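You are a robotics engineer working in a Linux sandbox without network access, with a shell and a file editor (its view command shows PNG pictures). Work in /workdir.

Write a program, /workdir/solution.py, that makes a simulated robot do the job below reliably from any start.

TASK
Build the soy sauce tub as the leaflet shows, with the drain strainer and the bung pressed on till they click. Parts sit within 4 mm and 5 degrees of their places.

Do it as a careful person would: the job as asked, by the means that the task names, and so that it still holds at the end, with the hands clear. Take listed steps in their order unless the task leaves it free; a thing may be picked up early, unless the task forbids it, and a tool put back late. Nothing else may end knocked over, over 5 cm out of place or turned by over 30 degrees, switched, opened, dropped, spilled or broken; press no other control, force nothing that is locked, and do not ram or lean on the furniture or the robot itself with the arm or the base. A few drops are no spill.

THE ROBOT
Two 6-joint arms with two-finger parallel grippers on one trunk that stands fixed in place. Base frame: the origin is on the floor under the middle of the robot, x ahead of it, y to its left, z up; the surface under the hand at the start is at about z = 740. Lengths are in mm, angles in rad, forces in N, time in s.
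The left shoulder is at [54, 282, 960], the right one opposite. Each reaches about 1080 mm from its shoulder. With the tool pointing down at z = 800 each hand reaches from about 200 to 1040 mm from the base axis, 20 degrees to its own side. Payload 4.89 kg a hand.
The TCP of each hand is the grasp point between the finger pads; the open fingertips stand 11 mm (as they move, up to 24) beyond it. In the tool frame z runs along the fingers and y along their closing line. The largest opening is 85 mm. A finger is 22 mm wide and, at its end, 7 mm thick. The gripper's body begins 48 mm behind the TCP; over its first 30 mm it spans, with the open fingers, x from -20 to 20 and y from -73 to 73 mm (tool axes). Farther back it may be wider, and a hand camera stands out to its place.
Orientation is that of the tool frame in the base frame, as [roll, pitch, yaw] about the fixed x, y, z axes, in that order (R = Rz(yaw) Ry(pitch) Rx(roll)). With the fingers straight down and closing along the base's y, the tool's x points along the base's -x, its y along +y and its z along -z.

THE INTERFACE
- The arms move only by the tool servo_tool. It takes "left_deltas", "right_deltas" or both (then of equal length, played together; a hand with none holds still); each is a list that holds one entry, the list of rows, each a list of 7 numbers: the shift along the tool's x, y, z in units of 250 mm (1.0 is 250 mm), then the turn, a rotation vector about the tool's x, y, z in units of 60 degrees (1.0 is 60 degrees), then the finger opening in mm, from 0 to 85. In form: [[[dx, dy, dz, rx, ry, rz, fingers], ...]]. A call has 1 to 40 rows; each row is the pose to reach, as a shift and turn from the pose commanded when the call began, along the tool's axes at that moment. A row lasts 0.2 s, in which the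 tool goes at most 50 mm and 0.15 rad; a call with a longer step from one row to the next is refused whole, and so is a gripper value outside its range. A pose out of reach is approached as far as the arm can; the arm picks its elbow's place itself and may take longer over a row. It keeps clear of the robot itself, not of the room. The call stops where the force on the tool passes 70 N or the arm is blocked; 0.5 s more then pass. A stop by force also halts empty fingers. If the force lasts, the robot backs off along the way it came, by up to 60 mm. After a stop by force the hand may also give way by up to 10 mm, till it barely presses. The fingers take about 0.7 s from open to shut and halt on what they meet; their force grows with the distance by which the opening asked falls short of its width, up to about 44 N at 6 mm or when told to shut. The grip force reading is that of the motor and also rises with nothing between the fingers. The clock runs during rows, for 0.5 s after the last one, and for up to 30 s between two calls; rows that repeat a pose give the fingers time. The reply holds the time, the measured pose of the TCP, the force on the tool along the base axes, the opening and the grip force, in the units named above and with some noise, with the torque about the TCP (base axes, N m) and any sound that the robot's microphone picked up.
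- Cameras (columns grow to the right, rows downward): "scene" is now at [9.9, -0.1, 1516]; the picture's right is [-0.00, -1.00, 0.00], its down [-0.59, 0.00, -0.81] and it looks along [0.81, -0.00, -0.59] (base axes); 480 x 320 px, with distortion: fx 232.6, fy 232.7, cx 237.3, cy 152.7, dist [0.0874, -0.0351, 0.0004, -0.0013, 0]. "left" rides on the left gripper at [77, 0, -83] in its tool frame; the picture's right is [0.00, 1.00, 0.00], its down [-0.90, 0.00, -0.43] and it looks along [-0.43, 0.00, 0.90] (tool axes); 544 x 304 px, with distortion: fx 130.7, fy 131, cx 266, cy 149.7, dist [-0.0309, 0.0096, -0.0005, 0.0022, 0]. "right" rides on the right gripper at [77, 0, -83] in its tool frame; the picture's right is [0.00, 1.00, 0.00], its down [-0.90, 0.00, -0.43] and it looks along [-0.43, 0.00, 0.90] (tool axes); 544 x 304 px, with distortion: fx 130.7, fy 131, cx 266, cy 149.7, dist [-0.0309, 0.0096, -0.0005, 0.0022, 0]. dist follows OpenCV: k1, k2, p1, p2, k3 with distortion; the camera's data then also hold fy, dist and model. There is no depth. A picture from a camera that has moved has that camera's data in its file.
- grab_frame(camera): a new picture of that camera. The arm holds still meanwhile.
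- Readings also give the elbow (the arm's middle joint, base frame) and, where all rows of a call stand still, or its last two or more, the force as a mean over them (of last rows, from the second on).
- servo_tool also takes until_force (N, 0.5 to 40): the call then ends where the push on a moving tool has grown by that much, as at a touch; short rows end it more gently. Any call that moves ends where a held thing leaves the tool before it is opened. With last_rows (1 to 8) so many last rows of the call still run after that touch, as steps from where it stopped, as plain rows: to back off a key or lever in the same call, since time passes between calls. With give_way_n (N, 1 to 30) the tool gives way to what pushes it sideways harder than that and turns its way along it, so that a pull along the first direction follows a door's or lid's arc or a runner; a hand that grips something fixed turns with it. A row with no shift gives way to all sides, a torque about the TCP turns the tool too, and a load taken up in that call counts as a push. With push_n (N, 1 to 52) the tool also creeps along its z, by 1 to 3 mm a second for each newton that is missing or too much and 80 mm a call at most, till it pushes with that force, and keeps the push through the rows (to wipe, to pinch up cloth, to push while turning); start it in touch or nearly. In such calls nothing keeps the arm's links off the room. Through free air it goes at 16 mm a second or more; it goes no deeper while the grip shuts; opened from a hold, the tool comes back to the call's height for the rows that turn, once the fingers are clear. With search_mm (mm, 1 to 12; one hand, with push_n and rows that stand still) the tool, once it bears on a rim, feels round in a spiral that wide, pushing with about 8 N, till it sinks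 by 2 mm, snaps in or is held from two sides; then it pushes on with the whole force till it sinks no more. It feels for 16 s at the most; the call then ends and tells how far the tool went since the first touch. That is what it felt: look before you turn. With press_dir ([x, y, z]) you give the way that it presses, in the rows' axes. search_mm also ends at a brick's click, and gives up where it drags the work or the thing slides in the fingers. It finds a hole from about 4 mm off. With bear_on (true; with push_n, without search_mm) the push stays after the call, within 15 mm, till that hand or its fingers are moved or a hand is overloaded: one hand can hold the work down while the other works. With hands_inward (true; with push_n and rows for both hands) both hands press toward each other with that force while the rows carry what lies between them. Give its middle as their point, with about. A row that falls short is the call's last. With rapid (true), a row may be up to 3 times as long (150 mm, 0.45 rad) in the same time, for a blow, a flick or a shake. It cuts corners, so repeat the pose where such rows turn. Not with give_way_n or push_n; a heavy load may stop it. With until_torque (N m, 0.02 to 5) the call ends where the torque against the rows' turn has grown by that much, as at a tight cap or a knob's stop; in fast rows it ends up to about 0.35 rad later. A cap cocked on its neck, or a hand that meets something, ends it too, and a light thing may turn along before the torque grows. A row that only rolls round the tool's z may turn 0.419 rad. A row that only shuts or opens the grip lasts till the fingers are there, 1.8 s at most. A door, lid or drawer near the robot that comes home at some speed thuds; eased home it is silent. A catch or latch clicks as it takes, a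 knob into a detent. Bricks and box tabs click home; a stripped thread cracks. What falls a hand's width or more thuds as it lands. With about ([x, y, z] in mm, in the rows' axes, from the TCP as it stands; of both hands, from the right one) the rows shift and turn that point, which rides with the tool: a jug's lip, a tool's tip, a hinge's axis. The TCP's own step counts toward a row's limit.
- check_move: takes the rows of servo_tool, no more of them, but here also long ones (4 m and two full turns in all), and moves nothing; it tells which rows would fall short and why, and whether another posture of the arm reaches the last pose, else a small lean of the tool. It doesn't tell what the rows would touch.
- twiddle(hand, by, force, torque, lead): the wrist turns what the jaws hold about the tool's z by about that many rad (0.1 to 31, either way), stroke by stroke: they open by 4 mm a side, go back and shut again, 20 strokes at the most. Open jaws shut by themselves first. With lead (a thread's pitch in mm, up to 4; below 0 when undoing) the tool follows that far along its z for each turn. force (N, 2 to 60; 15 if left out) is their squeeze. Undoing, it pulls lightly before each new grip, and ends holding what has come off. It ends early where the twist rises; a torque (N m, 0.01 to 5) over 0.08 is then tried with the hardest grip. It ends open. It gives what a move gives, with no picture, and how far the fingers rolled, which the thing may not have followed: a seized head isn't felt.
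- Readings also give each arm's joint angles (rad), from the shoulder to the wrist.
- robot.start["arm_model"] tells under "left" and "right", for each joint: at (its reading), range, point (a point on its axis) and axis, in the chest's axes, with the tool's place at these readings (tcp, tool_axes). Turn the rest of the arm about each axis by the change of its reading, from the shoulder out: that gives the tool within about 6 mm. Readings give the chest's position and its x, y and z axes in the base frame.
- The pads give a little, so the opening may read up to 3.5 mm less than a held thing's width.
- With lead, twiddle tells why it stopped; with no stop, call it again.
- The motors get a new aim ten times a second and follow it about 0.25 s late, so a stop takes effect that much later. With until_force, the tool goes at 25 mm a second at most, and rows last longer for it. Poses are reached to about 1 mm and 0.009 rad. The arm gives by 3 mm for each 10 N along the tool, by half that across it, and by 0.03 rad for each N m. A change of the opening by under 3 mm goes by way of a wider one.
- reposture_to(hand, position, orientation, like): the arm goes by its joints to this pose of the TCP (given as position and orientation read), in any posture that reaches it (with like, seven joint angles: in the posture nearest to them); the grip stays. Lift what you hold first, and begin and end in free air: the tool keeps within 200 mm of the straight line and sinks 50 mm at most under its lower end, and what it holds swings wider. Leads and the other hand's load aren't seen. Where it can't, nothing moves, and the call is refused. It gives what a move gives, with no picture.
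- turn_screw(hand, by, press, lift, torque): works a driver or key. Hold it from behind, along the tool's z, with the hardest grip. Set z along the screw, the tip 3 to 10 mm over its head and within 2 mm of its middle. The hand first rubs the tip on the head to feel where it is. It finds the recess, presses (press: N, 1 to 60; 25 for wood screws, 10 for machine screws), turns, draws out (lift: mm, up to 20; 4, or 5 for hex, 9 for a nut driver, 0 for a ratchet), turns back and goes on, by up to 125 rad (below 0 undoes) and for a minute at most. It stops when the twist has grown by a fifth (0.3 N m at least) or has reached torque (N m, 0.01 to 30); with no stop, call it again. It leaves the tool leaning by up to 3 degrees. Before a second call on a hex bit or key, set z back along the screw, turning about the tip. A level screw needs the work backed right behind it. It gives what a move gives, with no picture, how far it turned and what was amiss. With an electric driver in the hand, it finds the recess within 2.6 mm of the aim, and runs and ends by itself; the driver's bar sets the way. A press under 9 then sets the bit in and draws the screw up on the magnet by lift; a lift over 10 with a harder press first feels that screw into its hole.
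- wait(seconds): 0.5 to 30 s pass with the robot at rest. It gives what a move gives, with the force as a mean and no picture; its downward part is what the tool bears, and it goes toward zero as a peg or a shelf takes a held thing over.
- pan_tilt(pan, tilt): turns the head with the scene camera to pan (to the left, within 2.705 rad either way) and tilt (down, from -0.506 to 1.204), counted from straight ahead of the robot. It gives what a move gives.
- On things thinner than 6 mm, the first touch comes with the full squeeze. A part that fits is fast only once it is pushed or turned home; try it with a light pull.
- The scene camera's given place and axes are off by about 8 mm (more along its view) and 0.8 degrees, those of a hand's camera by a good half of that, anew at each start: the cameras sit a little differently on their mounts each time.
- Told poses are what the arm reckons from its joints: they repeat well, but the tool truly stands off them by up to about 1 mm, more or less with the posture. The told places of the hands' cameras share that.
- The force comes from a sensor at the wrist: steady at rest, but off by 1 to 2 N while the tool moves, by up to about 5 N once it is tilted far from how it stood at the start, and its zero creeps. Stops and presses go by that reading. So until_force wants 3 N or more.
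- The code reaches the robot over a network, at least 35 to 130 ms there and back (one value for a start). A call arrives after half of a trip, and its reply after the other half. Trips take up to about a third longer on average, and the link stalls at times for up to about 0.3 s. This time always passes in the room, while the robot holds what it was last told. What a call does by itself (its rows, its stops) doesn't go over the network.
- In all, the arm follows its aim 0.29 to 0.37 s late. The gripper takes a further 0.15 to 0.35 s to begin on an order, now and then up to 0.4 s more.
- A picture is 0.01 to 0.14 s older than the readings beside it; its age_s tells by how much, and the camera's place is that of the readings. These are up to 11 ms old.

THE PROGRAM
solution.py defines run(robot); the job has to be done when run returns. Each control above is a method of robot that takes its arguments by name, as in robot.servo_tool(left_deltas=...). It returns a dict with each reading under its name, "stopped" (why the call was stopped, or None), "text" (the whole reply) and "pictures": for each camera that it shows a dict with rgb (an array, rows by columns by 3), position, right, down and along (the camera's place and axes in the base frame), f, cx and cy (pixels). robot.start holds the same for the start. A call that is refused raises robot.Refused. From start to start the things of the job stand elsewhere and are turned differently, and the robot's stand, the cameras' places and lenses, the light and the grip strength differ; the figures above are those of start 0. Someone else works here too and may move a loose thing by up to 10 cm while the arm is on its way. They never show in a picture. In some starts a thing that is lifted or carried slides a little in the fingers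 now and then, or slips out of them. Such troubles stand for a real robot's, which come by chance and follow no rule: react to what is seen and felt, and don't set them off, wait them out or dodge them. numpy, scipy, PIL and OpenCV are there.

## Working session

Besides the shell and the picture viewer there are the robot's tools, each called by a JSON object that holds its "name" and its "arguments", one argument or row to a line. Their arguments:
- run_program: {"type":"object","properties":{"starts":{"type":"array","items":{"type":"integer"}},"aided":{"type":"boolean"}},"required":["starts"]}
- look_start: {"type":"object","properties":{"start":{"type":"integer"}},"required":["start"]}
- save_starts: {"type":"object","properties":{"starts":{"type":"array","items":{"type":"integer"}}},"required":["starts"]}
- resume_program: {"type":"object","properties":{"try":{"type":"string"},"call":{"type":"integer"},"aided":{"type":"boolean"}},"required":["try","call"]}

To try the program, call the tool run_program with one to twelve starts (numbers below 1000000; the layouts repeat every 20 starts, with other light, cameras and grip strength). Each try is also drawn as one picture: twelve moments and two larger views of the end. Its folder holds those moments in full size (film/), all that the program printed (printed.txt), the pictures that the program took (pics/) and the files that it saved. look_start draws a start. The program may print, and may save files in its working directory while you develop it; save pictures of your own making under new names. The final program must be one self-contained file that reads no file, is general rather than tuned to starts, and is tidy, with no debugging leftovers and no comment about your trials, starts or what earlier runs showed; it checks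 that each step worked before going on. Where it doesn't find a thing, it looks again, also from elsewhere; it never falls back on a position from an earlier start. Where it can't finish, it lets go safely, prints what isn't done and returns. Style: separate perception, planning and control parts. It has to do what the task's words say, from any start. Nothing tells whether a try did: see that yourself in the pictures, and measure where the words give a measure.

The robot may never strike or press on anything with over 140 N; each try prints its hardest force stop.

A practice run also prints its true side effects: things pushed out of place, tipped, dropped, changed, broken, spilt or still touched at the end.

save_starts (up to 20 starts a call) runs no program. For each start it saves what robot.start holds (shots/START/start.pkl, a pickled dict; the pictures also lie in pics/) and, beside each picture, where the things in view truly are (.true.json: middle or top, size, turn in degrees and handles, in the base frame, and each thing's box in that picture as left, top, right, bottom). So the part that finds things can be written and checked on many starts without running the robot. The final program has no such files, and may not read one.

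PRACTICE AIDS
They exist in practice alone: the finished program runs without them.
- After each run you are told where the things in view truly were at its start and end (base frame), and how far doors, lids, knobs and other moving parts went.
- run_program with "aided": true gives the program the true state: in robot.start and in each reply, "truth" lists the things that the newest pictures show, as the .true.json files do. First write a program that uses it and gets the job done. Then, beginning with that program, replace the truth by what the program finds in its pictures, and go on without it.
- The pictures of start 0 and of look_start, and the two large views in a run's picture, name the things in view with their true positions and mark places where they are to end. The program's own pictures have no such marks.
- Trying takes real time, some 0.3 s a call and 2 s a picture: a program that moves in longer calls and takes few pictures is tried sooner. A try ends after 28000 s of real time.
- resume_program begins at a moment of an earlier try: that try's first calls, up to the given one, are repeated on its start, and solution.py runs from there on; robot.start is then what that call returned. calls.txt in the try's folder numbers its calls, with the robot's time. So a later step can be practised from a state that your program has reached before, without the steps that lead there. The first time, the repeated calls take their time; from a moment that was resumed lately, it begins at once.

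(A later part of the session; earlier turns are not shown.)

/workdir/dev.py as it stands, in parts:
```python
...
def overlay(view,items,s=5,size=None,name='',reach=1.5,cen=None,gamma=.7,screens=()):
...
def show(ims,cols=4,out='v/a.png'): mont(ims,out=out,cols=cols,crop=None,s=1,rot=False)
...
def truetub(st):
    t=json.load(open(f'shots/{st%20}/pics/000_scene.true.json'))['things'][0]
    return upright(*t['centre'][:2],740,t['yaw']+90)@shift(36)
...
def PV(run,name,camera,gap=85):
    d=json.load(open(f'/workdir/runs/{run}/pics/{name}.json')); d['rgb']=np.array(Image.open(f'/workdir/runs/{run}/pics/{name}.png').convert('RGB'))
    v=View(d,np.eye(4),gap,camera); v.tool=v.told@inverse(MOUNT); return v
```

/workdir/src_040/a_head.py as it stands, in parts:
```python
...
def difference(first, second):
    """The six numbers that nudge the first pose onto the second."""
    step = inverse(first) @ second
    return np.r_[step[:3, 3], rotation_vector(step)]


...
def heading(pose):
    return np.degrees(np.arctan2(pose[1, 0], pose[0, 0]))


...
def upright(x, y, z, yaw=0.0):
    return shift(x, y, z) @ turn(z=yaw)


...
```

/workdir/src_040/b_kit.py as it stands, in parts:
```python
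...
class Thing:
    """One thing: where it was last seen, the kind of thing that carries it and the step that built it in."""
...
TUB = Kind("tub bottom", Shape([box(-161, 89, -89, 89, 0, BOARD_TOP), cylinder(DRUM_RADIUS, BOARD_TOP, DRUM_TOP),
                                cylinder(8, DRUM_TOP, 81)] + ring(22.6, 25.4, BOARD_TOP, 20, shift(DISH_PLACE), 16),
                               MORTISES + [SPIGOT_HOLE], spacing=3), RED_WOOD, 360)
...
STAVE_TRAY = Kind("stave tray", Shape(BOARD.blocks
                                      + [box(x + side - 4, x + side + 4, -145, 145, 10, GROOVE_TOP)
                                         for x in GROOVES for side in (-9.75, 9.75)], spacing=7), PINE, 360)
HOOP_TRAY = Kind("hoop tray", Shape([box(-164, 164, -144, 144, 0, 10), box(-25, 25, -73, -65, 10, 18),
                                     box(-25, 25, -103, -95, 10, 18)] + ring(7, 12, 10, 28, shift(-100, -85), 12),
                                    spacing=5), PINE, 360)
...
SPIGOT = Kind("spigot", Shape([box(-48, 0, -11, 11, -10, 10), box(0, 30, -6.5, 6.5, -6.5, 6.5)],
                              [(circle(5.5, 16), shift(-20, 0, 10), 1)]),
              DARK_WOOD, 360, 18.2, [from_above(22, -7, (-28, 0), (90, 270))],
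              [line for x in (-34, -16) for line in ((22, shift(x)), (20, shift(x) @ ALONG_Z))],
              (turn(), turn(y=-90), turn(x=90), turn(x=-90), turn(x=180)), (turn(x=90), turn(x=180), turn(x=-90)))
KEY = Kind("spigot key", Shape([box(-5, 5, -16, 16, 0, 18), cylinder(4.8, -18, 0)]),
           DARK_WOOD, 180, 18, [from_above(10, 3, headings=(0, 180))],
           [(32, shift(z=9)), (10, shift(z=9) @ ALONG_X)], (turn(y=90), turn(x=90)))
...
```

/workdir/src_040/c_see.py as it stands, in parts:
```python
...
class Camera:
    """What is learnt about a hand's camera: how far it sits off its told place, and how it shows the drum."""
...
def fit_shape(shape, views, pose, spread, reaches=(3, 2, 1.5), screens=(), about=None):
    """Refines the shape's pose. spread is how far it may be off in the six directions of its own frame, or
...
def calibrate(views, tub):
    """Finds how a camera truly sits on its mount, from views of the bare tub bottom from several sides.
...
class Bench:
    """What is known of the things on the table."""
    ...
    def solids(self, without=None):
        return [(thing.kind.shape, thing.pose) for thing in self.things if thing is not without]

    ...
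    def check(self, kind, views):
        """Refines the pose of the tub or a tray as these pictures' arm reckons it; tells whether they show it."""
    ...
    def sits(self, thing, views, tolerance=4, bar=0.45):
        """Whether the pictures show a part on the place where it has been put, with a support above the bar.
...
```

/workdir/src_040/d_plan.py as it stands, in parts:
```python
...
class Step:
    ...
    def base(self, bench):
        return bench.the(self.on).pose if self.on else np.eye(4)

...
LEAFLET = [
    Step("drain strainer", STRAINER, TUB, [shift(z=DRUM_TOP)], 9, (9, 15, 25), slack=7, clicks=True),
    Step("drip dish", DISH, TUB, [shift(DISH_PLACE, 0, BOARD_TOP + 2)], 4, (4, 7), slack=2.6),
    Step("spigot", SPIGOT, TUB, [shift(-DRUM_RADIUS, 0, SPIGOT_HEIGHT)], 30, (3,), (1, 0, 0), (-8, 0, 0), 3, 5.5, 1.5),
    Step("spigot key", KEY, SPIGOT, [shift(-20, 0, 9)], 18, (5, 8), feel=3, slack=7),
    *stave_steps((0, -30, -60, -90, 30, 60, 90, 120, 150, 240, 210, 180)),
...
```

View /workdir/v/a.png

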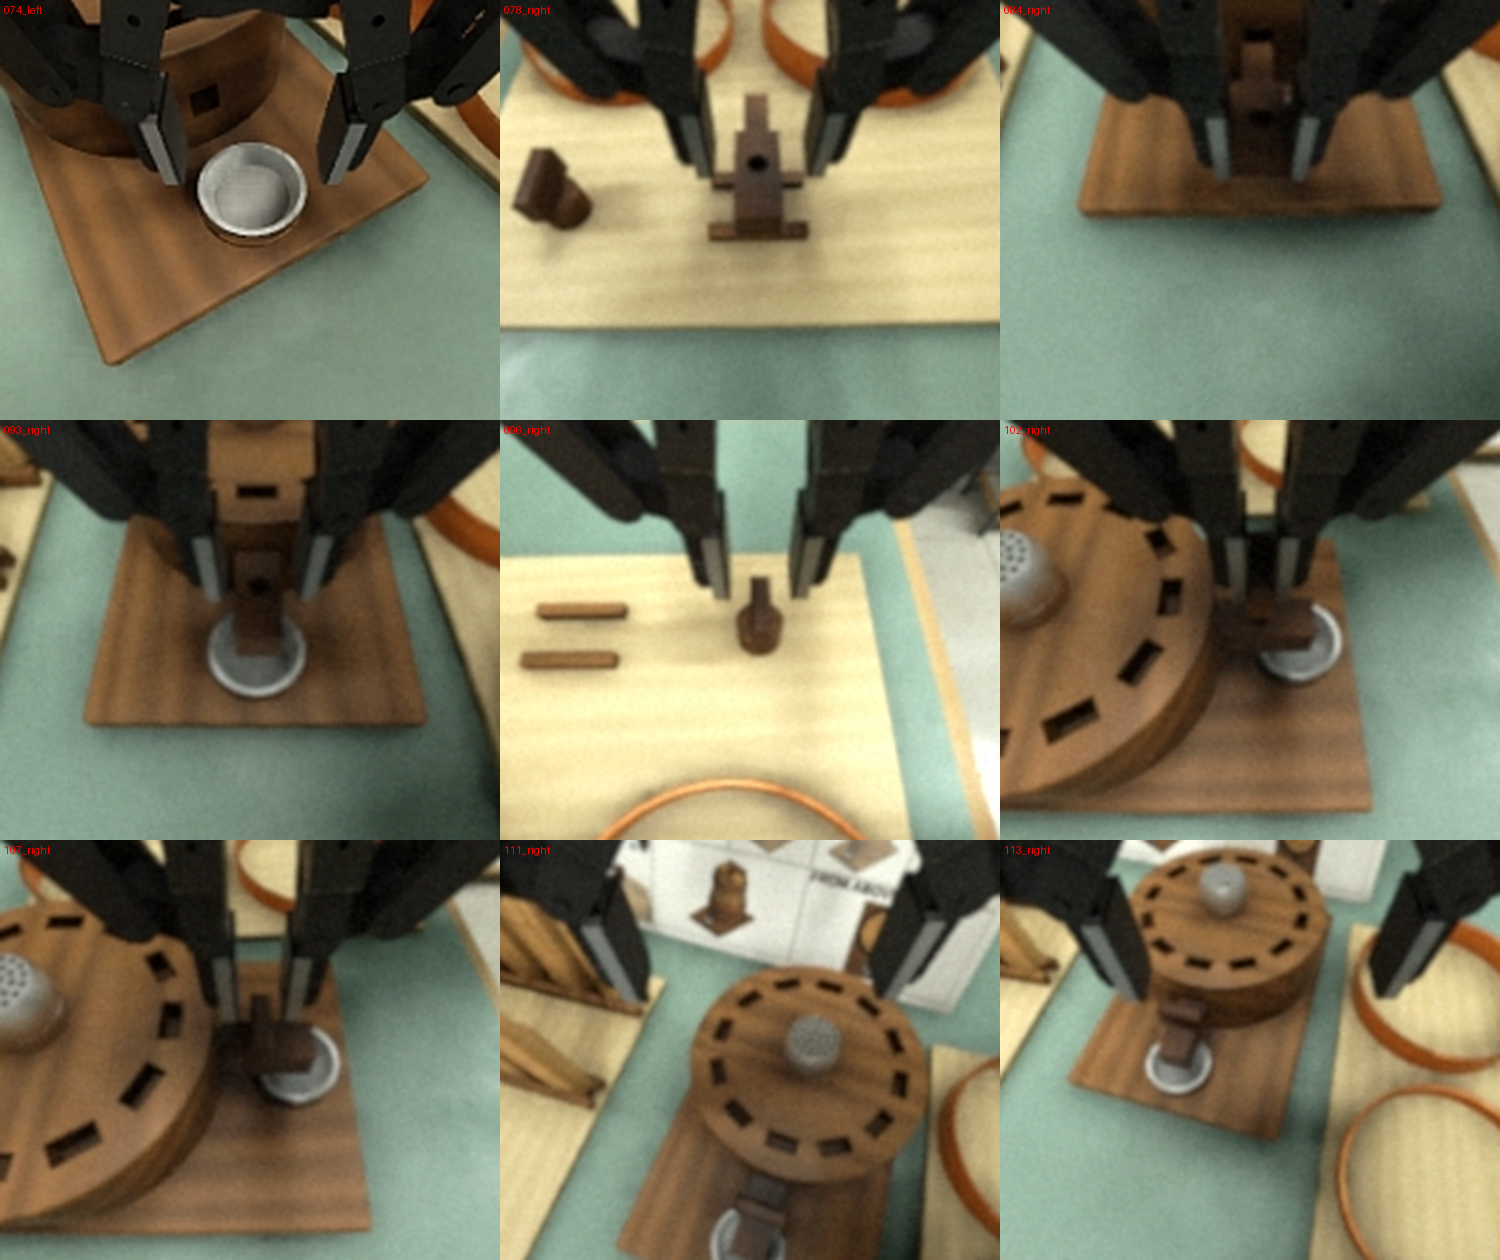

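```bash
cd /workdir; cat x/f78.py; sed -n '/^class Bench/,$p' src/c_see.py
```

```text
import sys; sys.path.insert(0,'/workdir')
import dev
from dev import *
dev.note=print
np.set_printoptions(precision=1,suppress=True,linewidth=170)
run='039_start78'
cam_=Camera(); V=[PV(run,n+'_left',cam_) for n in ('031','034','036','039')]
tub=calibrate(V,truetub(78)).pose; print(tub[:3,3],heading(tub))
def bench():
    b=Bench(); tray=upright(788,235,740)
    b.things=[Thing(TUB,tub),Thing(STAVE_TRAY,tray),Thing(HOOP_TRAY,upright(788,-325,740)),Thing(LID,upright(698.6,294.8,757),STAVE_TRAY),Thing(BUNG,upright(663,165,764),STAVE_TRAY)]
    for step in LEAFLET[:18]:
        t=Thing(step.kind,step.base(b)@step.places[0],TUB); t.step=step; b.things.append(t)
    return b
b=bench(); fresh=[PV(run,n+'_left',cam_) for n in ('414','416','418','421','423')]
near=nearest_views(fresh,b.the(TUB).middle,4,within=380); print(len(near),[v.pose[:3,3] for v in near])
b.follow(TUB,fresh); print(b.the(TUB).pose[:3,3],heading(b.the(TUB).pose))
show([overlay(v,[(TUB.shape,p)],s=3,screens=bb.solids(bb.the(TUB))) for v in near for p,bb in ((tub,bench()),(b.the(TUB).pose,b))],cols=2)
class Bench:
    """What is known of the things on the table."""

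    AREA = (580, 990, -640, 520)
    SURE = 0.5

    def __init__(self):
        self.things, self.missed = [], []

    def the(self, kind):
        return next((thing for thing in self.things if thing.kind is kind), None)

    def loose(self, kind):
        return [thing for thing in self.things if thing.kind is kind and thing.step is None]

    def missing(self):
        return [kind for kind, count in PARTS.items() if sum(thing.kind is kind for thing in self.things) < count]

    def is_taken(self, kind, pose):
        """Whether a loose part of that kind is known to be there already."""
        return any(clash(kind, pose, kind.shape, other.pose) for other in self.loose(kind))

    def solids(self, without=None):
        return [(thing.kind.shape, thing.pose) for thing in self.things if thing is not without]

    def room(self, without=None):
        return Room(self.solids(without))

    def wary_room(self):
        """The room with space for a stray part on and beside all that is known."""
        room = Room(self.solids(), TRAY + 50)
        room.heights = cv2.dilate(room.heights, np.ones((81, 81), np.uint8)) + 60
        return room

    def put(self, kind, pose):
        """Notes the tub or a tray at that pose, with all that it carries."""
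        fixture = self.the(kind)
        if fixture is None:
            self.things.append(Thing(kind, pose))
            return
        for thing in self.things:
            if thing.on is kind:
                thing.pose = pose @ inverse(fixture.pose) @ thing.pose
        fixture.pose = pose

    def check(self, kind, views):
        """Refines the pose of the tub or a tray as these pictures' arm reckons it; tells whether they show it."""
        fixture = self.the(kind)
        level = upright(*fixture.pose[:2, 3], TABLE, heading(fixture.pose))
        for spread, reaches in (((2, 2, 1, 0.2, 0.2, 0.8), (3, 2, 1.5)), ((8, 8, 1, 0.2, 0.2, 3), (8, 5, 3, 1.5))):
            fit = fit_shape(kind.shape, views, level, spread, reaches, self.solids(fixture))
            note(kind.name[:3], fit.support, difference(level, fit.pose))
            if fit.support >= self.SURE:
                self.put(kind, fit.pose)
                return True
        return False

    def find_tub(self, views):
        """The best fit of the tub bottom, with room for the errors of a camera that isn't calibrated."""
        fits = [fit_shape(TUB.shape, nearest_views(views, pose[:3, 3], 1), pose, (20, 20, 20, 2, 2, 8), (6, 3, 1.5))
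                for _, pose in propose(TUB.shape, TUB.colour, shift(z=TABLE), 360, views, self.AREA, 3)]
        best = best_of(fits)
        return Fit(face_front(nearest_views(views, best.pose[:3, 3], 1), best.pose).pose, best.support)

    def find_tray(self, kind, views):
        """The best fit of a tray that faces the robot. The stave tray's edges are taken to be hidden by a full rack."""
        fits, others = [], self.solids()
        for _, found in propose(BOARD, PINE, shift(z=TABLE), 180, views, self.AREA, 5):
            pose = upright(*found[:3, 3], wrapped(heading(found), 180))
            if all(np.linalg.norm(thing.middle - pose[:3, 3]) > 250 for thing in self.things if thing.kind in TRAYS):
                staves = [(STAVE.shape, place) for place in rack_places(pose) if kind is STAVE_TRAY]
                fits.append(fit_shape(kind.shape, nearest_views(views, pose[:3, 3] + (0, 0, 300), 4, False), pose,
                                      (5, 5, 1, 0, 0, 2), (4, 2.5, 1.5), others + staves))
        note("tray", np.array([fit.support for fit in fits]) * 100)
        return best_of(fits)

    def follow(self, kind, views):
        """Finds the tub or a tray anew, where the pictures show clearly that it has been moved. The corners of a board
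        are all alike, so a place far off takes more than one picture and a much better fit."""
        fixture, fits = self.the(kind), []
        near = nearest_views(views, fixture.middle, 4, within=380)
        if not near:
            return
        shape, symmetry, yaw = (TUB.shape, 360, heading(fixture.pose)) if kind is TUB else (BOARD, 180, 0)
        found = propose(shape, kind.colour, shift(z=TABLE), symmetry, near, around(fixture.pose[:2, 3], 120), 4)
        for pose, doubt in [(fixture.pose, 0.1), (fixture.pose, 4)] + [(pose, 4) for _, pose in found]:
            pose = upright(*pose[:2, 3], TABLE, yaw + wrapped(heading(pose) - yaw, 180))
            load = [(thing.kind.shape, pose @ inverse(fixture.pose) @ thing.pose if thing.on is kind else thing.pose)
                    for thing in self.things if thing is not fixture]
            spread = doubt * np.array([1, 1, 0.1, 0, 0, 0.5])
            fits.append(fit_shape(kind.shape, near, pose, spread, (4, 2.5, 1.5), load))
        fits[0].support += 0.1
        fits[1].support += 0.04
        best, far_off = best_of(fits[:2]), best_of(fits[2:])
        if len(near) > 1 and far_off.support > best.support + 0.12:
            best = far_off
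        note("follow", kind.name, np.array([fit.support for fit in fits]) * 100, difference(fixture.pose, best.pose))
        if best.support > 0.6:
            self.put(kind, best.pose)

    def review(self, views):
        """Forgets the loose parts that the pictures don't bear out, and gives them back."""
        gone = []
        for thing in [thing for kind in PARTS for thing in self.loose(kind)]:
            fit = self.refit(thing, nearest_views(views, thing.middle, 3, within=330))
            if fit.count > 40 and (fit.support < 0.4 or not thing.kind.is_alike(thing.pose, fit.pose, 5, 6)):
                note("gone", thing.kind.name, thing.middle, fit.support, fit.count, difference(thing.pose, fit.pose))
                gone.append(thing)
        self.things = [thing for thing in self.things if thing not in gone]
        return gone

    def refit(self, thing, views, offset=(0, 0)):
        """Fits a loose part near where it was last seen, beginning at that offset from there."""
        askew = not thing.stands
        return examine(thing.kind, shift(*offset) @ thing.pose, views, self.solids(thing),
                       (2, 2, 0.3, askew, askew, 0 if thing.racked else 2), 0.45)

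    def sits(self, thing, views, tolerance=4, bar=0.45):
        """Whether the pictures show a part on the place where it has been put, with a support above the bar.
        For one that another part goes into, notes where in its play it sits."""
        play = {SPIGOT: (2, 0.5, 0.5, 1, 1, 1), KEY: (1, 1, 1, 1, 1, 4), LID: (2, 2, 1, 1, 1, 4),
                BUNG: (2, 2, 1, 1, 1, 0)}
        fit = fit_shape(thing.kind.shape, views, thing.pose, play.get(thing.kind, np.ones(6)), (3, 3, 2, 1.5),
                        self.solids(thing))
        note("after", thing.kind.name, fit.support, fit.count, difference(thing.pose, fit.pose))
        if fit.support < bar or not thing.kind.is_alike(thing.pose, fit.pose, tolerance, tolerance):
            return False
        if thing.kind in (SPIGOT, LID):
            thing.pose = thing.pose @ shift(*difference(thing.pose, fit.pose)[:2])
        return True

    def stock_rack(self, views):
        """Adds the staves that the pictures show at the evenly spaced places in the grooves."""
        staves = [Thing(STAVE, pose, STAVE_TRAY) for pose in rack_places(self.the(STAVE_TRAY).pose)
                  if not self.is_taken(STAVE, pose)]
        self.things += staves
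        for stave in staves:
            fit = examine(STAVE, stave.pose, nearest_views(views, stave.middle, 4), self.solids(stave),
                          (0.5, 2, 0.5, 0, 0, 0))
            note("rack", fit.support, difference(stave.pose, fit.pose))
            if fit.support < 0.4:
                self.things.remove(stave)
            elif abs(difference(stave.pose, fit.pose)[1]) > 3:
                stave.pose = fit.pose

    def find(self, kind, views):
        """The best fit of a part that stands as it is laid out, on a tray or the table, and isn't known yet."""
        solids, room, merits = self.solids(), self.room(), {Fit(None, 0.0): 0.0}
        for rest in (raised(kind.laid_out, TRAY), raised(kind.laid_out, TABLE)):
            for score, pose in propose(kind.shape, kind.colour, rest, kind.symmetry, views, self.AREA, 6):
                near = nearest_views(views, apply(pose, kind.middle), 6)
                if (colour_match(kind, pose, near, solids) > 0.3
                        and not any(clash(kind, raised(pose, 2), *solid) for solid in solids)):
                    fit = examine(kind, pose, near[:3], solids)
                    if room.bears(apply(fit.pose, kind.skin)):
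                        merits[fit] = fit.support + score / 4
        return max(merits, key=merits.get)

    def identify(self, kind, views, area, hints):
        """The best fit of a missing part in the area, however it lies. hints are poses in which it may well be; they
        and an upright pose are preferred where they fit about as well. It counts for less where a pick failed."""
        free = Hunt(kind, views, self).best(area)
        hints = [pose for pose in hints for x, y, _ in [apply(pose, kind.middle)]
                 if area[0] < x < area[1] and area[2] < y < area[3]]
        if kind in HOOPS and tilt(free.pose) > 90:
            free.pose = free.pose @ shift(z=2 * kind.middle[2]) @ turn(x=180)
        if tilt(free.pose) < 20:
            level = upright(*apply(free.pose, kind.middle), heading(free.pose)) @ shift(*-kind.middle)
            hints = hints + [raised(level, -self.room().spare(apply(level, kind.skin), -2).min())]
        fits = [examine(kind, pose, nearest_views(views, apply(pose, kind.middle), 4), self.solids(),
                        (2, 2, 0.5, 0, 0, 2)) for pose in hints]
        hinted = best_of(fit for fit in fits if fit.count > 40)
        note("identify", kind.name, "free", free.support, apply(free.pose, kind.middle), tilt(free.pose), "hints", np.array([fit.support for fit in fits]) * 100)
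        best = hinted if hinted.support > max(free.support - 0.06, 0) else free
        middle = apply(best.pose, kind.middle)
        best.support *= 0.9 ** sum(thing.kind is kind and np.linalg.norm(thing.middle - middle) < 12
                                   for thing in self.missed)
        return best

    def add(self, kind, pose):
        """Notes a loose part, and the tray that it lies on. A stave that stands in a groove is in line with it."""
        thing = Thing(kind, pose)
        for tray in map(self.the, TRAYS):
            local = inverse(tray.pose) @ pose
            if np.all(np.abs(apply(local, kind.middle)[:2]) < (165, 145)):
                thing.on = tray.kind
            for groove in GROOVES:
                place = upright(groove, local[1, 3], GROOVE_TOP, 180 * round(heading(local) / 180))
                if kind is STAVE and thing.on is tray.kind is STAVE_TRAY and kind.is_alike(local, place, 4, 6):
                    thing.pose = tray.pose @ place
        self.things.append(thing)
        return thing
```

```bash
cd /workdir; sed -n '/^class Kind/,$p' src/b_kit.py | cut -c1-170
```

```text
class Kind:
    """A sort of thing. The origin of a part is on the face that it rests on when built in.

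    symmetry is the least turn about z that leaves it the same, 0 for a round part; height is that of its
    origin above the tray, as it is laid out. grips are those for the upright part. For a fallen one, lines
    are the arguments of further grips, and rests the turns in which it may be laid down to be gripped anew.
    """

    def __init__(self, name, shape, colour, symmetry, height=0.0, grips=(), lines=(), rests=(turn(),), flips=()):
        self.name, self.shape, self.colour, self.symmetry = name, shape, colour, symmetry
        self.laid_out, self.grips, self.lines = shift(z=height), list(grips), lines
        self.skin = np.vstack([block.skin(5) for block in shape.blocks])
        self.middle = (self.skin.min(0) + self.skin.max(0)) / 2
        self.core = np.vstack([0.5 * (corners + corners.mean(0)) for block in shape.blocks[:shape.shown]
                               for corners in [np.vstack([block.low, block.high])]])
        self.flips = [shift(*self.middle) @ flip @ shift(*-self.middle) for flip in (turn(), *flips)]
        self.rests = [self.resting(rest) for rest in rests]

    def fine_skin(self):
        return np.vstack([block.skin(2) for block in self.shape.blocks])

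    def all_grips(self):
        return self.grips + [from_all_round(self.fine_skin, *line) for line in self.lines]

    def resting(self, pose):
        """The pose, shifted so that the part's middle is over the origin and its lowest point at height 0."""
        centred = shift(*-apply(pose, self.middle)) @ pose
        return raised(centred, -apply(centred, self.skin)[:, 2].min())

    def is_alike(self, pose, other, distance=4.0, angle=5.0):
        """Whether two poses of the part are that near each other, as far as its symmetry lets one tell."""
        step = inverse(other) @ pose
        spin = abs(wrapped(heading(step), self.symmetry)) if self.symmetry else 0
        return np.linalg.norm(apply(step, self.middle) - self.middle) < distance and max(tilt(step), spin) < angle


class Thing:
    """One thing: where it was last seen, the kind of thing that carries it and the step that built it in."""

    def __init__(self, kind, pose, on=None):
        self.kind, self.pose, self.on, self.step = kind, pose, on, None

    @property
    def middle(self):
        return apply(self.pose, self.kind.middle)

    @property
    def stands(self):
        return tilt(self.pose) < 3

    @property
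    def racked(self):
        return self.kind is STAVE and self.on is STAVE_TRAY and self.stands


TABLE, TRAY = 740.0, 750.0
BOARD_TOP, DRUM_TOP, STAVE_STEP, STAVE_TOP = 14.0, 72.0, 82.0, 110.0
SLOT_RADIUS, DISH_PLACE, DRUM_RADIUS, SPIGOT_HEIGHT = 64.0, -124.7, 83.0, 44.0
GROOVES, GROOVE_TOP = (30.0, 125.0), 24.0
ALL_ROUND, HALF_ROUND = range(0, 360, 15), range(0, 180, 15)
ALONG_X, ALONG_Z = turn(z=90), turn(x=90)

# Colours as the mean and the spread of tint, coolness and lightness, counted from those of the drum's top.
TEAL = (-0.316, 0.22, 0.41), (0.035, 0.05, 0.25)
PINE = (-0.142, 0.01, 0.5), (0.025, 0.05, 0.3)
YELLOW_WOOD = (-0.088, -0.135, 0.02), (0.028, 0.07, 0.36)
ORANGE_WOOD = (-0.046, -0.075, 0.0), (0.034, 0.08, 0.42)
RED_WOOD = (0.0, 0.04, -0.15), (0.028, 0.1, 0.42)
DARK_WOOD = (0.005, 0.11, -0.52), (0.05, 0.14, 0.4)
STEEL = (-0.145, 0.2, 0.35), (0.025, 0.11, 0.32)
CHINA = (-0.132, 0.245, 0.55), (0.02, 0.06, 0.3)
COPPER = (0.01, -0.38, -0.2), (0.045, 0.2, 0.34)


def slot_pose(angle):
    """Where a stave stands in the tub; angle 0 is opposite the spigot."""
    return turn(z=angle) @ shift(SLOT_RADIUS, 0, DRUM_TOP)


def rack_places(tray):
    """Where the staves are laid out in the grooves of their tray."""
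    return [tray @ shift(x, y, GROOVE_TOP) for x in GROOVES for y in range(-120, 121, 48)]


def stave_section(radius):
    """A stave's cross-section where its outer face has this radius in the tub."""
    angles = np.linspace(-1, 1, 5) * (np.radians(15) - 0.5 / radius)
    return np.vstack([(-5.5, -15.1), radius * np.c_[np.cos(angles), np.sin(angles)] - (SLOT_RADIUS, 0), (-5.5, 15.1)])


def hoop(name, radius, height, low):
    """A hoop is held by its wall."""
    grips = [from_above(3, low, radius * point, (angle, angle + 180), 10, 20)
             for angle, point in zip(ALL_ROUND, circle(1, len(ALL_ROUND)))]
    return Kind(name, Shape(ring(radius - 1, radius + 1, 0, height), spacing=4), COPPER, 0, 0, grips,
                [(3, shift(0, radius, height / 2), ALL_ROUND)])


TABLE_TOP = box(570, 1330, -670, 550, 700, TABLE)
LEAFLET_SPACE = Block(rectangle(975, 1250, -285, 240), TABLE, 1010, rectangle(1131, 1250, -285, 240))
SIDE_TABLE = box(400, 810, 630, 700, TABLE, 840)
MORTISES = [(rectangle(-5.5, 5.5, -10.5, 10.5), slot_pose(angle), 1) for angle in range(0, 360, 30)]
SPIGOT_HOLE = (rectangle(-7, 7, -7, 7), shift(-DRUM_RADIUS, 0, SPIGOT_HEIGHT) @ turn(y=-90), 1)
MORTISE_RING = Shape(outlines=MORTISES, spacing=2.5)
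TUB_FRONT = Shape([box(-161, -60, -89, 89, 0, BOARD_TOP)], [SPIGOT_HOLE],
                  [box(-100, 89, -89.5, 89.5, 0, BOARD_TOP + 0.5), cylinder(DRUM_RADIUS, BOARD_TOP, DRUM_TOP)],
                  spacing=3)

TUB = Kind("tub bottom", Shape([box(-161, 89, -89, 89, 0, BOARD_TOP), cylinder(DRUM_RADIUS, BOARD_TOP, DRUM_TOP),
                                cylinder(8, DRUM_TOP, 81)] + ring(22.6, 25.4, BOARD_TOP, 20, shift(DISH_PLACE), 16),
                               MORTISES + [SPIGOT_HOLE], spacing=3), RED_WOOD, 360)
BOARD = Shape([box(-165, 165, -145, 145, 0, 10)], spacing=7)
STAVE_TRAY = Kind("stave tray", Shape(BOARD.blocks
                                      + [box(x + side - 4, x + side + 4, -145, 145, 10, GROOVE_TOP)
                                         for x in GROOVES for side in (-9.75, 9.75)], spacing=7), PINE, 360)
HOOP_TRAY = Kind("hoop tray", Shape([box(-164, 164, -144, 144, 0, 10), box(-25, 25, -73, -65, 10, 18),
                                     box(-25, 25, -103, -95, 10, 18)] + ring(7, 12, 10, 28, shift(-100, -85), 12),
                                    spacing=5), PINE, 360)
TRAYS = STAVE_TRAY, HOOP_TRAY

STAVE = Kind("stave", Shape([Block(stave_section(74), 0, STAVE_STEP), Block(stave_section(69.3), STAVE_STEP, STAVE_TOP),
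                             box(-5, 5, -10, 10, -14, 0)]),
             YELLOW_WOOD, 360, 14, [from_above(11, STAVE_STEP + 3, headings=(0, 180), room=13)],
             [(11, shift(z=97) @ ALONG_X), (34.6, shift(0, 0, 97))]
             + [line for z in (25, 65) for line in ((15.7, shift(2.15, 0, z) @ ALONG_X), (36.8, shift(3, 0, z)))],
             (turn(y=-90), turn(y=90)), (turn(x=180), turn(y=180), turn(z=180)))
STRAINER = Kind("drain strainer", Shape([cylinder(18, 0, 22), cylinder(18, 22, 27.5, 14.5)],
                                        [(circle(8.5, 16), turn(x=180), 0)]),
                STEEL, 0, 0, [from_above(36, 4)],
                [(36, shift(z=12), HALF_ROUND), (27.5, shift(z=13.75) @ ALONG_Z)], (turn(), turn(y=90)),
                (turn(x=180), turn(x=90), turn(y=90)))
DISH = Kind("drip dish", Shape([cylinder(19, 0, 14, 24)], [(circle(21.5), shift(z=14), 0)]),
            CHINA, 0, 0, [from_above(48, 6.5)], [(48, shift(z=10), HALF_ROUND)], (turn(), turn(y=60)), (turn(x=180),))
SPIGOT = Kind("spigot", Shape([box(-48, 0, -11, 11, -10, 10), box(0, 30, -6.5, 6.5, -6.5, 6.5)],
                              [(circle(5.5, 16), shift(-20, 0, 10), 1)]),
              DARK_WOOD, 360, 18.2, [from_above(22, -7, (-28, 0), (90, 270))],
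              [line for x in (-34, -16) for line in ((22, shift(x)), (20, shift(x) @ ALONG_Z))],
              (turn(), turn(y=-90), turn(x=90), turn(x=-90), turn(x=180)), (turn(x=90), turn(x=180), turn(x=-90)))
KEY = Kind("spigot key", Shape([box(-5, 5, -16, 16, 0, 18), cylinder(4.8, -18, 0)]),
           DARK_WOOD, 180, 18, [from_above(10, 3, headings=(0, 180))],
           [(32, shift(z=9)), (10, shift(z=9) @ ALONG_X)], (turn(y=90), turn(x=90)))
BROAD_HOOP = hoop("broad hoop", 77, 26, 9)
NARROW_HOOP = hoop("narrow hoop", 72.5, 16, 6)
HOOPS = BROAD_HOOP, NARROW_HOOP
LID = Kind("lid", Shape([cylinder(55, -6, 0), cylinder(70, 0, 8), box(36, 48, -45, 45, 8, 26),
                         box(-48, -36, -45, 45, 8, 26)], [(circle(9, 16), shift(z=8), 0)], spacing=3),
           ORANGE_WOOD, 180, 6, [from_above(12, 11, (x, 0), (0, 180)) for x in (-42, 42)],
           [(12, shift(42, y, 18) @ ALONG_X, (0, 180)) for y in (-28, 0, 28)])
BUNG = Kind("bung", Shape([cylinder(8, -12, 0), cylinder(14, 0, 15.5), cylinder(14, 15.5, 18.5, 8)]),
            DARK_WOOD, 0, 12, [from_above(28, 4)],
            [(28, shift(z=8), HALF_ROUND), (30.5, shift(z=3.25) @ ALONG_Z)], (turn(), turn(y=90)), (turn(x=180),))
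PARTS = {LID: 1, BROAD_HOOP: 1, NARROW_HOOP: 1, DISH: 1, BUNG: 1, SPIGOT: 1, STRAINER: 1, KEY: 1, STAVE: 12}
```

```bash
cd /workdir; sed -n '/^class Step/,/^class Carry/p' src/d_plan.py | cut -c1-170; grep -n "^LEAFLET" -A25 src/*.py | cut -c1-170 | head -50
cat > x/f94.py <<'E'
import sys; sys.path.insert(0,'/workdir')
import dev
from dev import *
dev.note=print
np.set_printoptions(precision=1,suppress=True,linewidth=170)
run='040_start94'
cam_=Camera(); V=[PV(run,n+'_right',cam_) for n in ('011','013','016','018')]
tub=calibrate(V,truetub(94)).pose; print(tub[:3,3],heading(tub))
b=Bench(); b.things=[Thing(TUB,tub),Thing(STAVE_TRAY,upright(788,235,740)),Thing(HOOP_TRAY,upright(788,-325,740))]
def add(k):
    step=LEAFLET[k]; t=Thing(step.kind,step.base(b)@step.places[0],TUB); t.step=step; b.things.append(t); return t
add(0); add(1); sp=add(2)
v93=PV(run,'093_right',cam_,40); v102=PV(run,'102_right',cam_,10); v107=PV(run,'107_right',cam_,28)
b.check(TUB,[v93]); print('sits spigot',b.sits(sp,[v93]), difference(LEAFLET[2].base(b)@LEAFLET[2].places[0],sp.pose))
ims=[overlay(v93,[(SPIGOT.shape,sp.pose)],s=6,screens=b.solids(sp),name='93')]
b.check(TUB,[v102]); b.check(TUB,[v107])
key=add(3); print('sits key',b.sits(key,[v107]))
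ims.append(overlay(v107,[(KEY.shape,key.pose),(SPIGOT.shape,sp.pose)],s=6,screens=b.solids(key)[:4],name='107'))
A=[PV(run,n+'_right',cam_) for n in ('111','113','115','118','120','122','125','128')]
close=A[5:]
for t in (sp,key):
    f=fit_shape(t.kind.shape,A,t.pose,(4,2,2,2,2,4),(4,3,2,1.5),b.solids(t)); print(t.kind.name,f.support,f.count,difference(t.pose,f.pose))
for v,n in zip(A[1:2]+A[3:],('113','118','120','122','125','128')):
    ims.append(overlay(v,[(KEY.shape,key.pose),(SPIGOT.shape,sp.pose)],s=6,screens=b.solids(key)[:4],name=n))
show(ims,cols=4)
E
python x/f94.py
```

```text
class Step:
    """One part's way into a seat.

    It ends at one of the places, which are in the frame of the thing of the kind `on`. The hand brings the part
    to the entry, which lies `aside` from the mouth of the seat, then to the mouth, and pushes it in by `depth`
    along `way`, with one of the forces after the other. Where it meets the rim, the hand feels round with the
    force `feel`. The part is in once the hand is within `slack` of its place; the hand may go on `beyond` that.
    A hoop is let go `slide` above its place. neighbours are the sides of a stave on which others stand.
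    """

    def __init__(self, name, kind, on, places, depth, forces, way=(0, 0, -1), aside=(0, 0, 6), feel=5, slack=3.2,
                 beyond=8.0, slide=0.0, clicks=False, neighbours=()):
        self.name, self.kind, self.on, self.depth, self.forces = name, kind, on, depth, forces
        self.places = np.array([place @ turn(z=angle)
                                for place in places for angle in range(0, 360, kind.symmetry or 15)])
        self.way, self.aside, self.feel, self.slack = np.array(way, float), np.array(aside, float), feel, slack
        self.beyond, self.slide, self.clicks, self.neighbours = beyond, slide, clicks, neighbours
        self.fixture = TUB if on in PARTS else on

    def base(self, bench):
        return bench.the(self.on).pose if self.on else np.eye(4)

    def stations(self, bench, places):
        """The poses above those places at the entry, at the mouth and where the hand lets go."""
        end = np.array([0, 0, self.slide])
        mouth = end - (self.depth + 3) * self.way
        return [self.base(bench) @ shift(*offset) @ places for offset in (mouth + self.aside, mouth, end)]


def stave_steps(angles):
    """Each stave comes in from the side where no neighbour stands yet, the last one from outside."""
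    steps, taken = [], set()
    for angle in angles:
        left, right = (angle + 30) % 360 in taken, (angle - 30) % 360 in taken
        aside = apply(turn(z=angle), (30, 0, 6) if left and right else (4, 18 * (right - left), 6))
        steps.append(Step(f"stave {len(steps) + 1}", STAVE, TUB, [slot_pose(angle)], 14, (10, 14), aside=aside, slack=4,
                          neighbours=[1] * left + [-1] * right))
        taken.add(angle % 360)
    return steps


def hoop_step(kind, seat, overlap):
    """A hoop comes in high, since it may droop, and is let go once it is round the staves' tops by the overlap."""
    return Step(kind.name, kind, TUB, [shift(z=DRUM_TOP + seat)], overlap, (4,), aside=(0, 0, 40), feel=0, beyond=0,
                slide=STAVE_TOP - seat - overlap)


LEAFLET = [
    Step("drain strainer", STRAINER, TUB, [shift(z=DRUM_TOP)], 9, (9, 15, 25), slack=7, clicks=True),
    Step("drip dish", DISH, TUB, [shift(DISH_PLACE, 0, BOARD_TOP + 2)], 4, (4, 7), slack=2.6),
    Step("spigot", SPIGOT, TUB, [shift(-DRUM_RADIUS, 0, SPIGOT_HEIGHT)], 30, (3,), (1, 0, 0), (-8, 0, 0), 3, 5.5, 1.5),
    Step("spigot key", KEY, SPIGOT, [shift(-20, 0, 9)], 18, (5, 8), feel=3, slack=7),
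    *stave_steps((0, -30, -60, -90, 30, 60, 90, 120, 150, 240, 210, 180)),
    hoop_step(BROAD_HOOP, 0, 7),
    hoop_step(NARROW_HOOP, STAVE_STEP, 4),
    Step("lid", LID, TUB, [shift(z=DRUM_TOP + STAVE_TOP)], 6, (5, 8)),
    Step("bung", BUNG, LID, [shift(z=8)], 12, (9, 15, 25), slack=7, clicks=True),
]


FREE_SPOTS = [upright(x, y, TABLE, yaw) for x in (690, 790) for y in (-555, 455) for yaw in range(0, 360, 45)]


def laying_down(kind, rest, doubt=0):
    """The step that lays a part on a free spot of the table; in the hand, it may hang lower or higher by `doubt`."""
    return Step("the table", kind, None, [spot @ rest for spot in FREE_SPOTS], 0, (4,), aside=(0, 0, 10 + doubt),
                feel=0, slack=6 + doubt, beyond=8 + doubt)


def stages(kind):
    """Steps that set a fallen part down to be gripped anew, the most useful first."""
    steps = [laying_down(kind, rest) for rest in kind.rests]
    if kind is STAVE:
        places = [upright(x, y, GROOVE_TOP, yaw) for x in GROOVES for y in range(-120, 121, 12) for yaw in (0, 180)]
        steps.insert(0, Step("a groove", kind, STAVE_TRAY, places, 14, (6, 9), slack=4))
    return steps


class Carry:
src/b_kit.py:208:LEAFLET_SPACE = Block(rectangle(975, 1250, -285, 240), TABLE, 1010, rectangle(1131, 1250, -285, 240))
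src/b_kit.py-209-SIDE_TABLE = box(400, 810, 630, 700, TABLE, 840)
src/b_kit.py-210-MORTISES = [(rectangle(-5.5, 5.5, -10.5, 10.5), slot_pose(angle), 1) for angle in range(0, 360, 30)]
src/b_kit.py-211-SPIGOT_HOLE = (rectangle(-7, 7, -7, 7), shift(-DRUM_RADIUS, 0, SPIGOT_HEIGHT) @ turn(y=-90), 1)
src/b_kit.py-212-MORTISE_RING = Shape(outlines=MORTISES, spacing=2.5)
src/b_kit.py-213-TUB_FRONT = Shape([box(-161, -60, -89, 89, 0, BOARD_TOP)], [SPIGOT_HOLE],
src/b_kit.py-214-                  [box(-100, 89, -89.5, 89.5, 0, BOARD_TOP + 0.5), cylinder(DRUM_RADIUS, BOARD_TOP, DRUM_TOP)],
src/b_kit.py-215-                  spacing=3)
src/b_kit.py-216-
src/b_kit.py-217-TUB = Kind("tub bottom", Shape([box(-161, 89, -89, 89, 0, BOARD_TOP), cylinder(DRUM_RADIUS, BOARD_TOP, DRUM_TOP),
src/b_kit.py-218-                                cylinder(8, DRUM_TOP, 81)] + ring(22.6, 25.4, BOARD_TOP, 20, shift(DISH_PLACE), 16),
src/b_kit.py-219-                               MORTISES + [SPIGOT_HOLE], spacing=3), RED_WOOD, 360)
src/b_kit.py-220-BOARD = Shape([box(-165, 165, -145, 145, 0, 10)], spacing=7)
src/b_kit.py-221-STAVE_TRAY = Kind("stave tray", Shape(BOARD.blocks
src/b_kit.py-222-                                      + [box(x + side - 4, x + side + 4, -145, 145, 10, GROOVE_TOP)
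src/b_kit.py-223-                                         for x in GROOVES for side in (-9.75, 9.75)], spacing=7), PINE, 360)
src/b_kit.py-224-HOOP_TRAY = Kind("hoop tray", Shape([box(-164, 164, -144, 144, 0, 10), box(-25, 25, -73, -65, 10, 18),
src/b_kit.py-225-                                     box(-25, 25, -103, -95, 10, 18)] + ring(7, 12, 10, 28, shift(-100, -85), 12),
src/b_kit.py-226-                                    spacing=5), PINE, 360)
src/b_kit.py-227-TRAYS = STAVE_TRAY, HOOP_TRAY
src/b_kit.py-228-
src/b_kit.py-229-STAVE = Kind("stave", Shape([Block(stave_section(74), 0, STAVE_STEP), Block(stave_section(69.3), STAVE_STEP, STAVE_TOP),
src/b_kit.py-230-                             box(-5, 5, -10, 10, -14, 0)]),
src/b_kit.py-231-             YELLOW_WOOD, 360, 14, [from_above(11, STAVE_STEP + 3, headings=(0, 180), room=13)],
src/b_kit.py-232-             [(11, shift(z=97) @ ALONG_X), (34.6, shift(0, 0, 97))]
src/b_kit.py-233-             + [line for z in (25, 65) for line in ((15.7, shift(2.15, 0, z) @ ALONG_X), (36.8, shift(3, 0, z)))],
--
src/d_plan.py:275:LEAFLET = [
src/d_plan.py-276-    Step("drain strainer", STRAINER, TUB, [shift(z=DRUM_TOP)], 9, (9, 15, 25), slack=7, clicks=True),
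src/d_plan.py-277-    Step("drip dish", DISH, TUB, [shift(DISH_PLACE, 0, BOARD_TOP + 2)], 4, (4, 7), slack=2.6),
src/d_plan.py-278-    Step("spigot", SPIGOT, TUB, [shift(-DRUM_RADIUS, 0, SPIGOT_HEIGHT)], 30, (3,), (1, 0, 0), (-8, 0, 0), 3, 5.5, 1.5),
src/d_plan.py-279-    Step("spigot key", KEY, SPIGOT, [shift(-20, 0, 9)], 18, (5, 8), feel=3, slack=7),
src/d_plan.py-280-    *stave_steps((0, -30, -60, -90, 30, 60, 90, 120, 150, 240, 210, 180)),
src/d_plan.py-281-    hoop_step(BROAD_HOOP, 0, 7),
src/d_plan.py-282-    hoop_step(NARROW_HOOP, STAVE_STEP, 4),
src/d_plan.py-283-    Step("lid", LID, TUB, [shift(z=DRUM_TOP + STAVE_TOP)], 6, (5, 8)),
src/d_plan.py-284-    Step("bung", BUNG, LID, [shift(z=8)], 12, (9, 15, 25), slack=7, clicks=True),
src/d_plan.py-285-]
src/d_plan.py-286-
src/d_plan.py-287-
src/d_plan.py-288-FREE_SPOTS = [upright(x, y, TABLE, yaw) for x in (690, 790) for y in (-555, 455) for yaw in range(0, 360, 45)]
src/d_plan.py-289-
src/d_plan.py-290-
src/d_plan.py-291-def laying_down(kind, rest, doubt=0):
src/d_plan.py-292-    """The step that lays a part on a free spot of the table; in the hand, it may hang lower or higher by `doubt`."""
src/d_plan.py-293-    return Step("the table", kind, None, [spot @ rest for spot in FREE_SPOTS], 0, (4,), aside=(0, 0, 10 + doubt),
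src/d_plan.py-294-                feel=0, slack=6 + doubt, beyond=8 + doubt)
src/d_plan.py-295-
src/d_plan.py-296-
src/d_plan.py-297-def stages(kind):
alone 2 0.757496740547588
alone 1 0.8401400233372228
alone 1 0.8852901484480432
alone 1 0.863517060367454
[874.3 -67.5 740.3] -3.364989160953135
tub 0.8731343283582089 [ 1.6 -0.   0.2  0.   0.   0. ]
after spigot 0.8135593220338984 118 [-2.5 -0.1 -0.1 -0.1  0.3  0.8]
sits spigot True [-2.5 -0.1 -0.   0.   0.   0. ]
tub 0.8534923339011925 [-0.9  0.1  0.7 -0.   0.  -0.1]
tub 0.8784029038112523 [-0.2 -0.3  1.  -0.   0.  -0. ]
after spigot key 0.4 65 [ 0.2  0.6 -0.3 -0.1  0.1  1.2]
sits key False
spigot 0.7356181150550796 817 [ 0.9 -0.3 -0.1 -0.1 -2.6  0.6]
spigot key 0.53125 576 [ 0.3 -1.1 -1.5 -0.9  0.6 -1.5]
```

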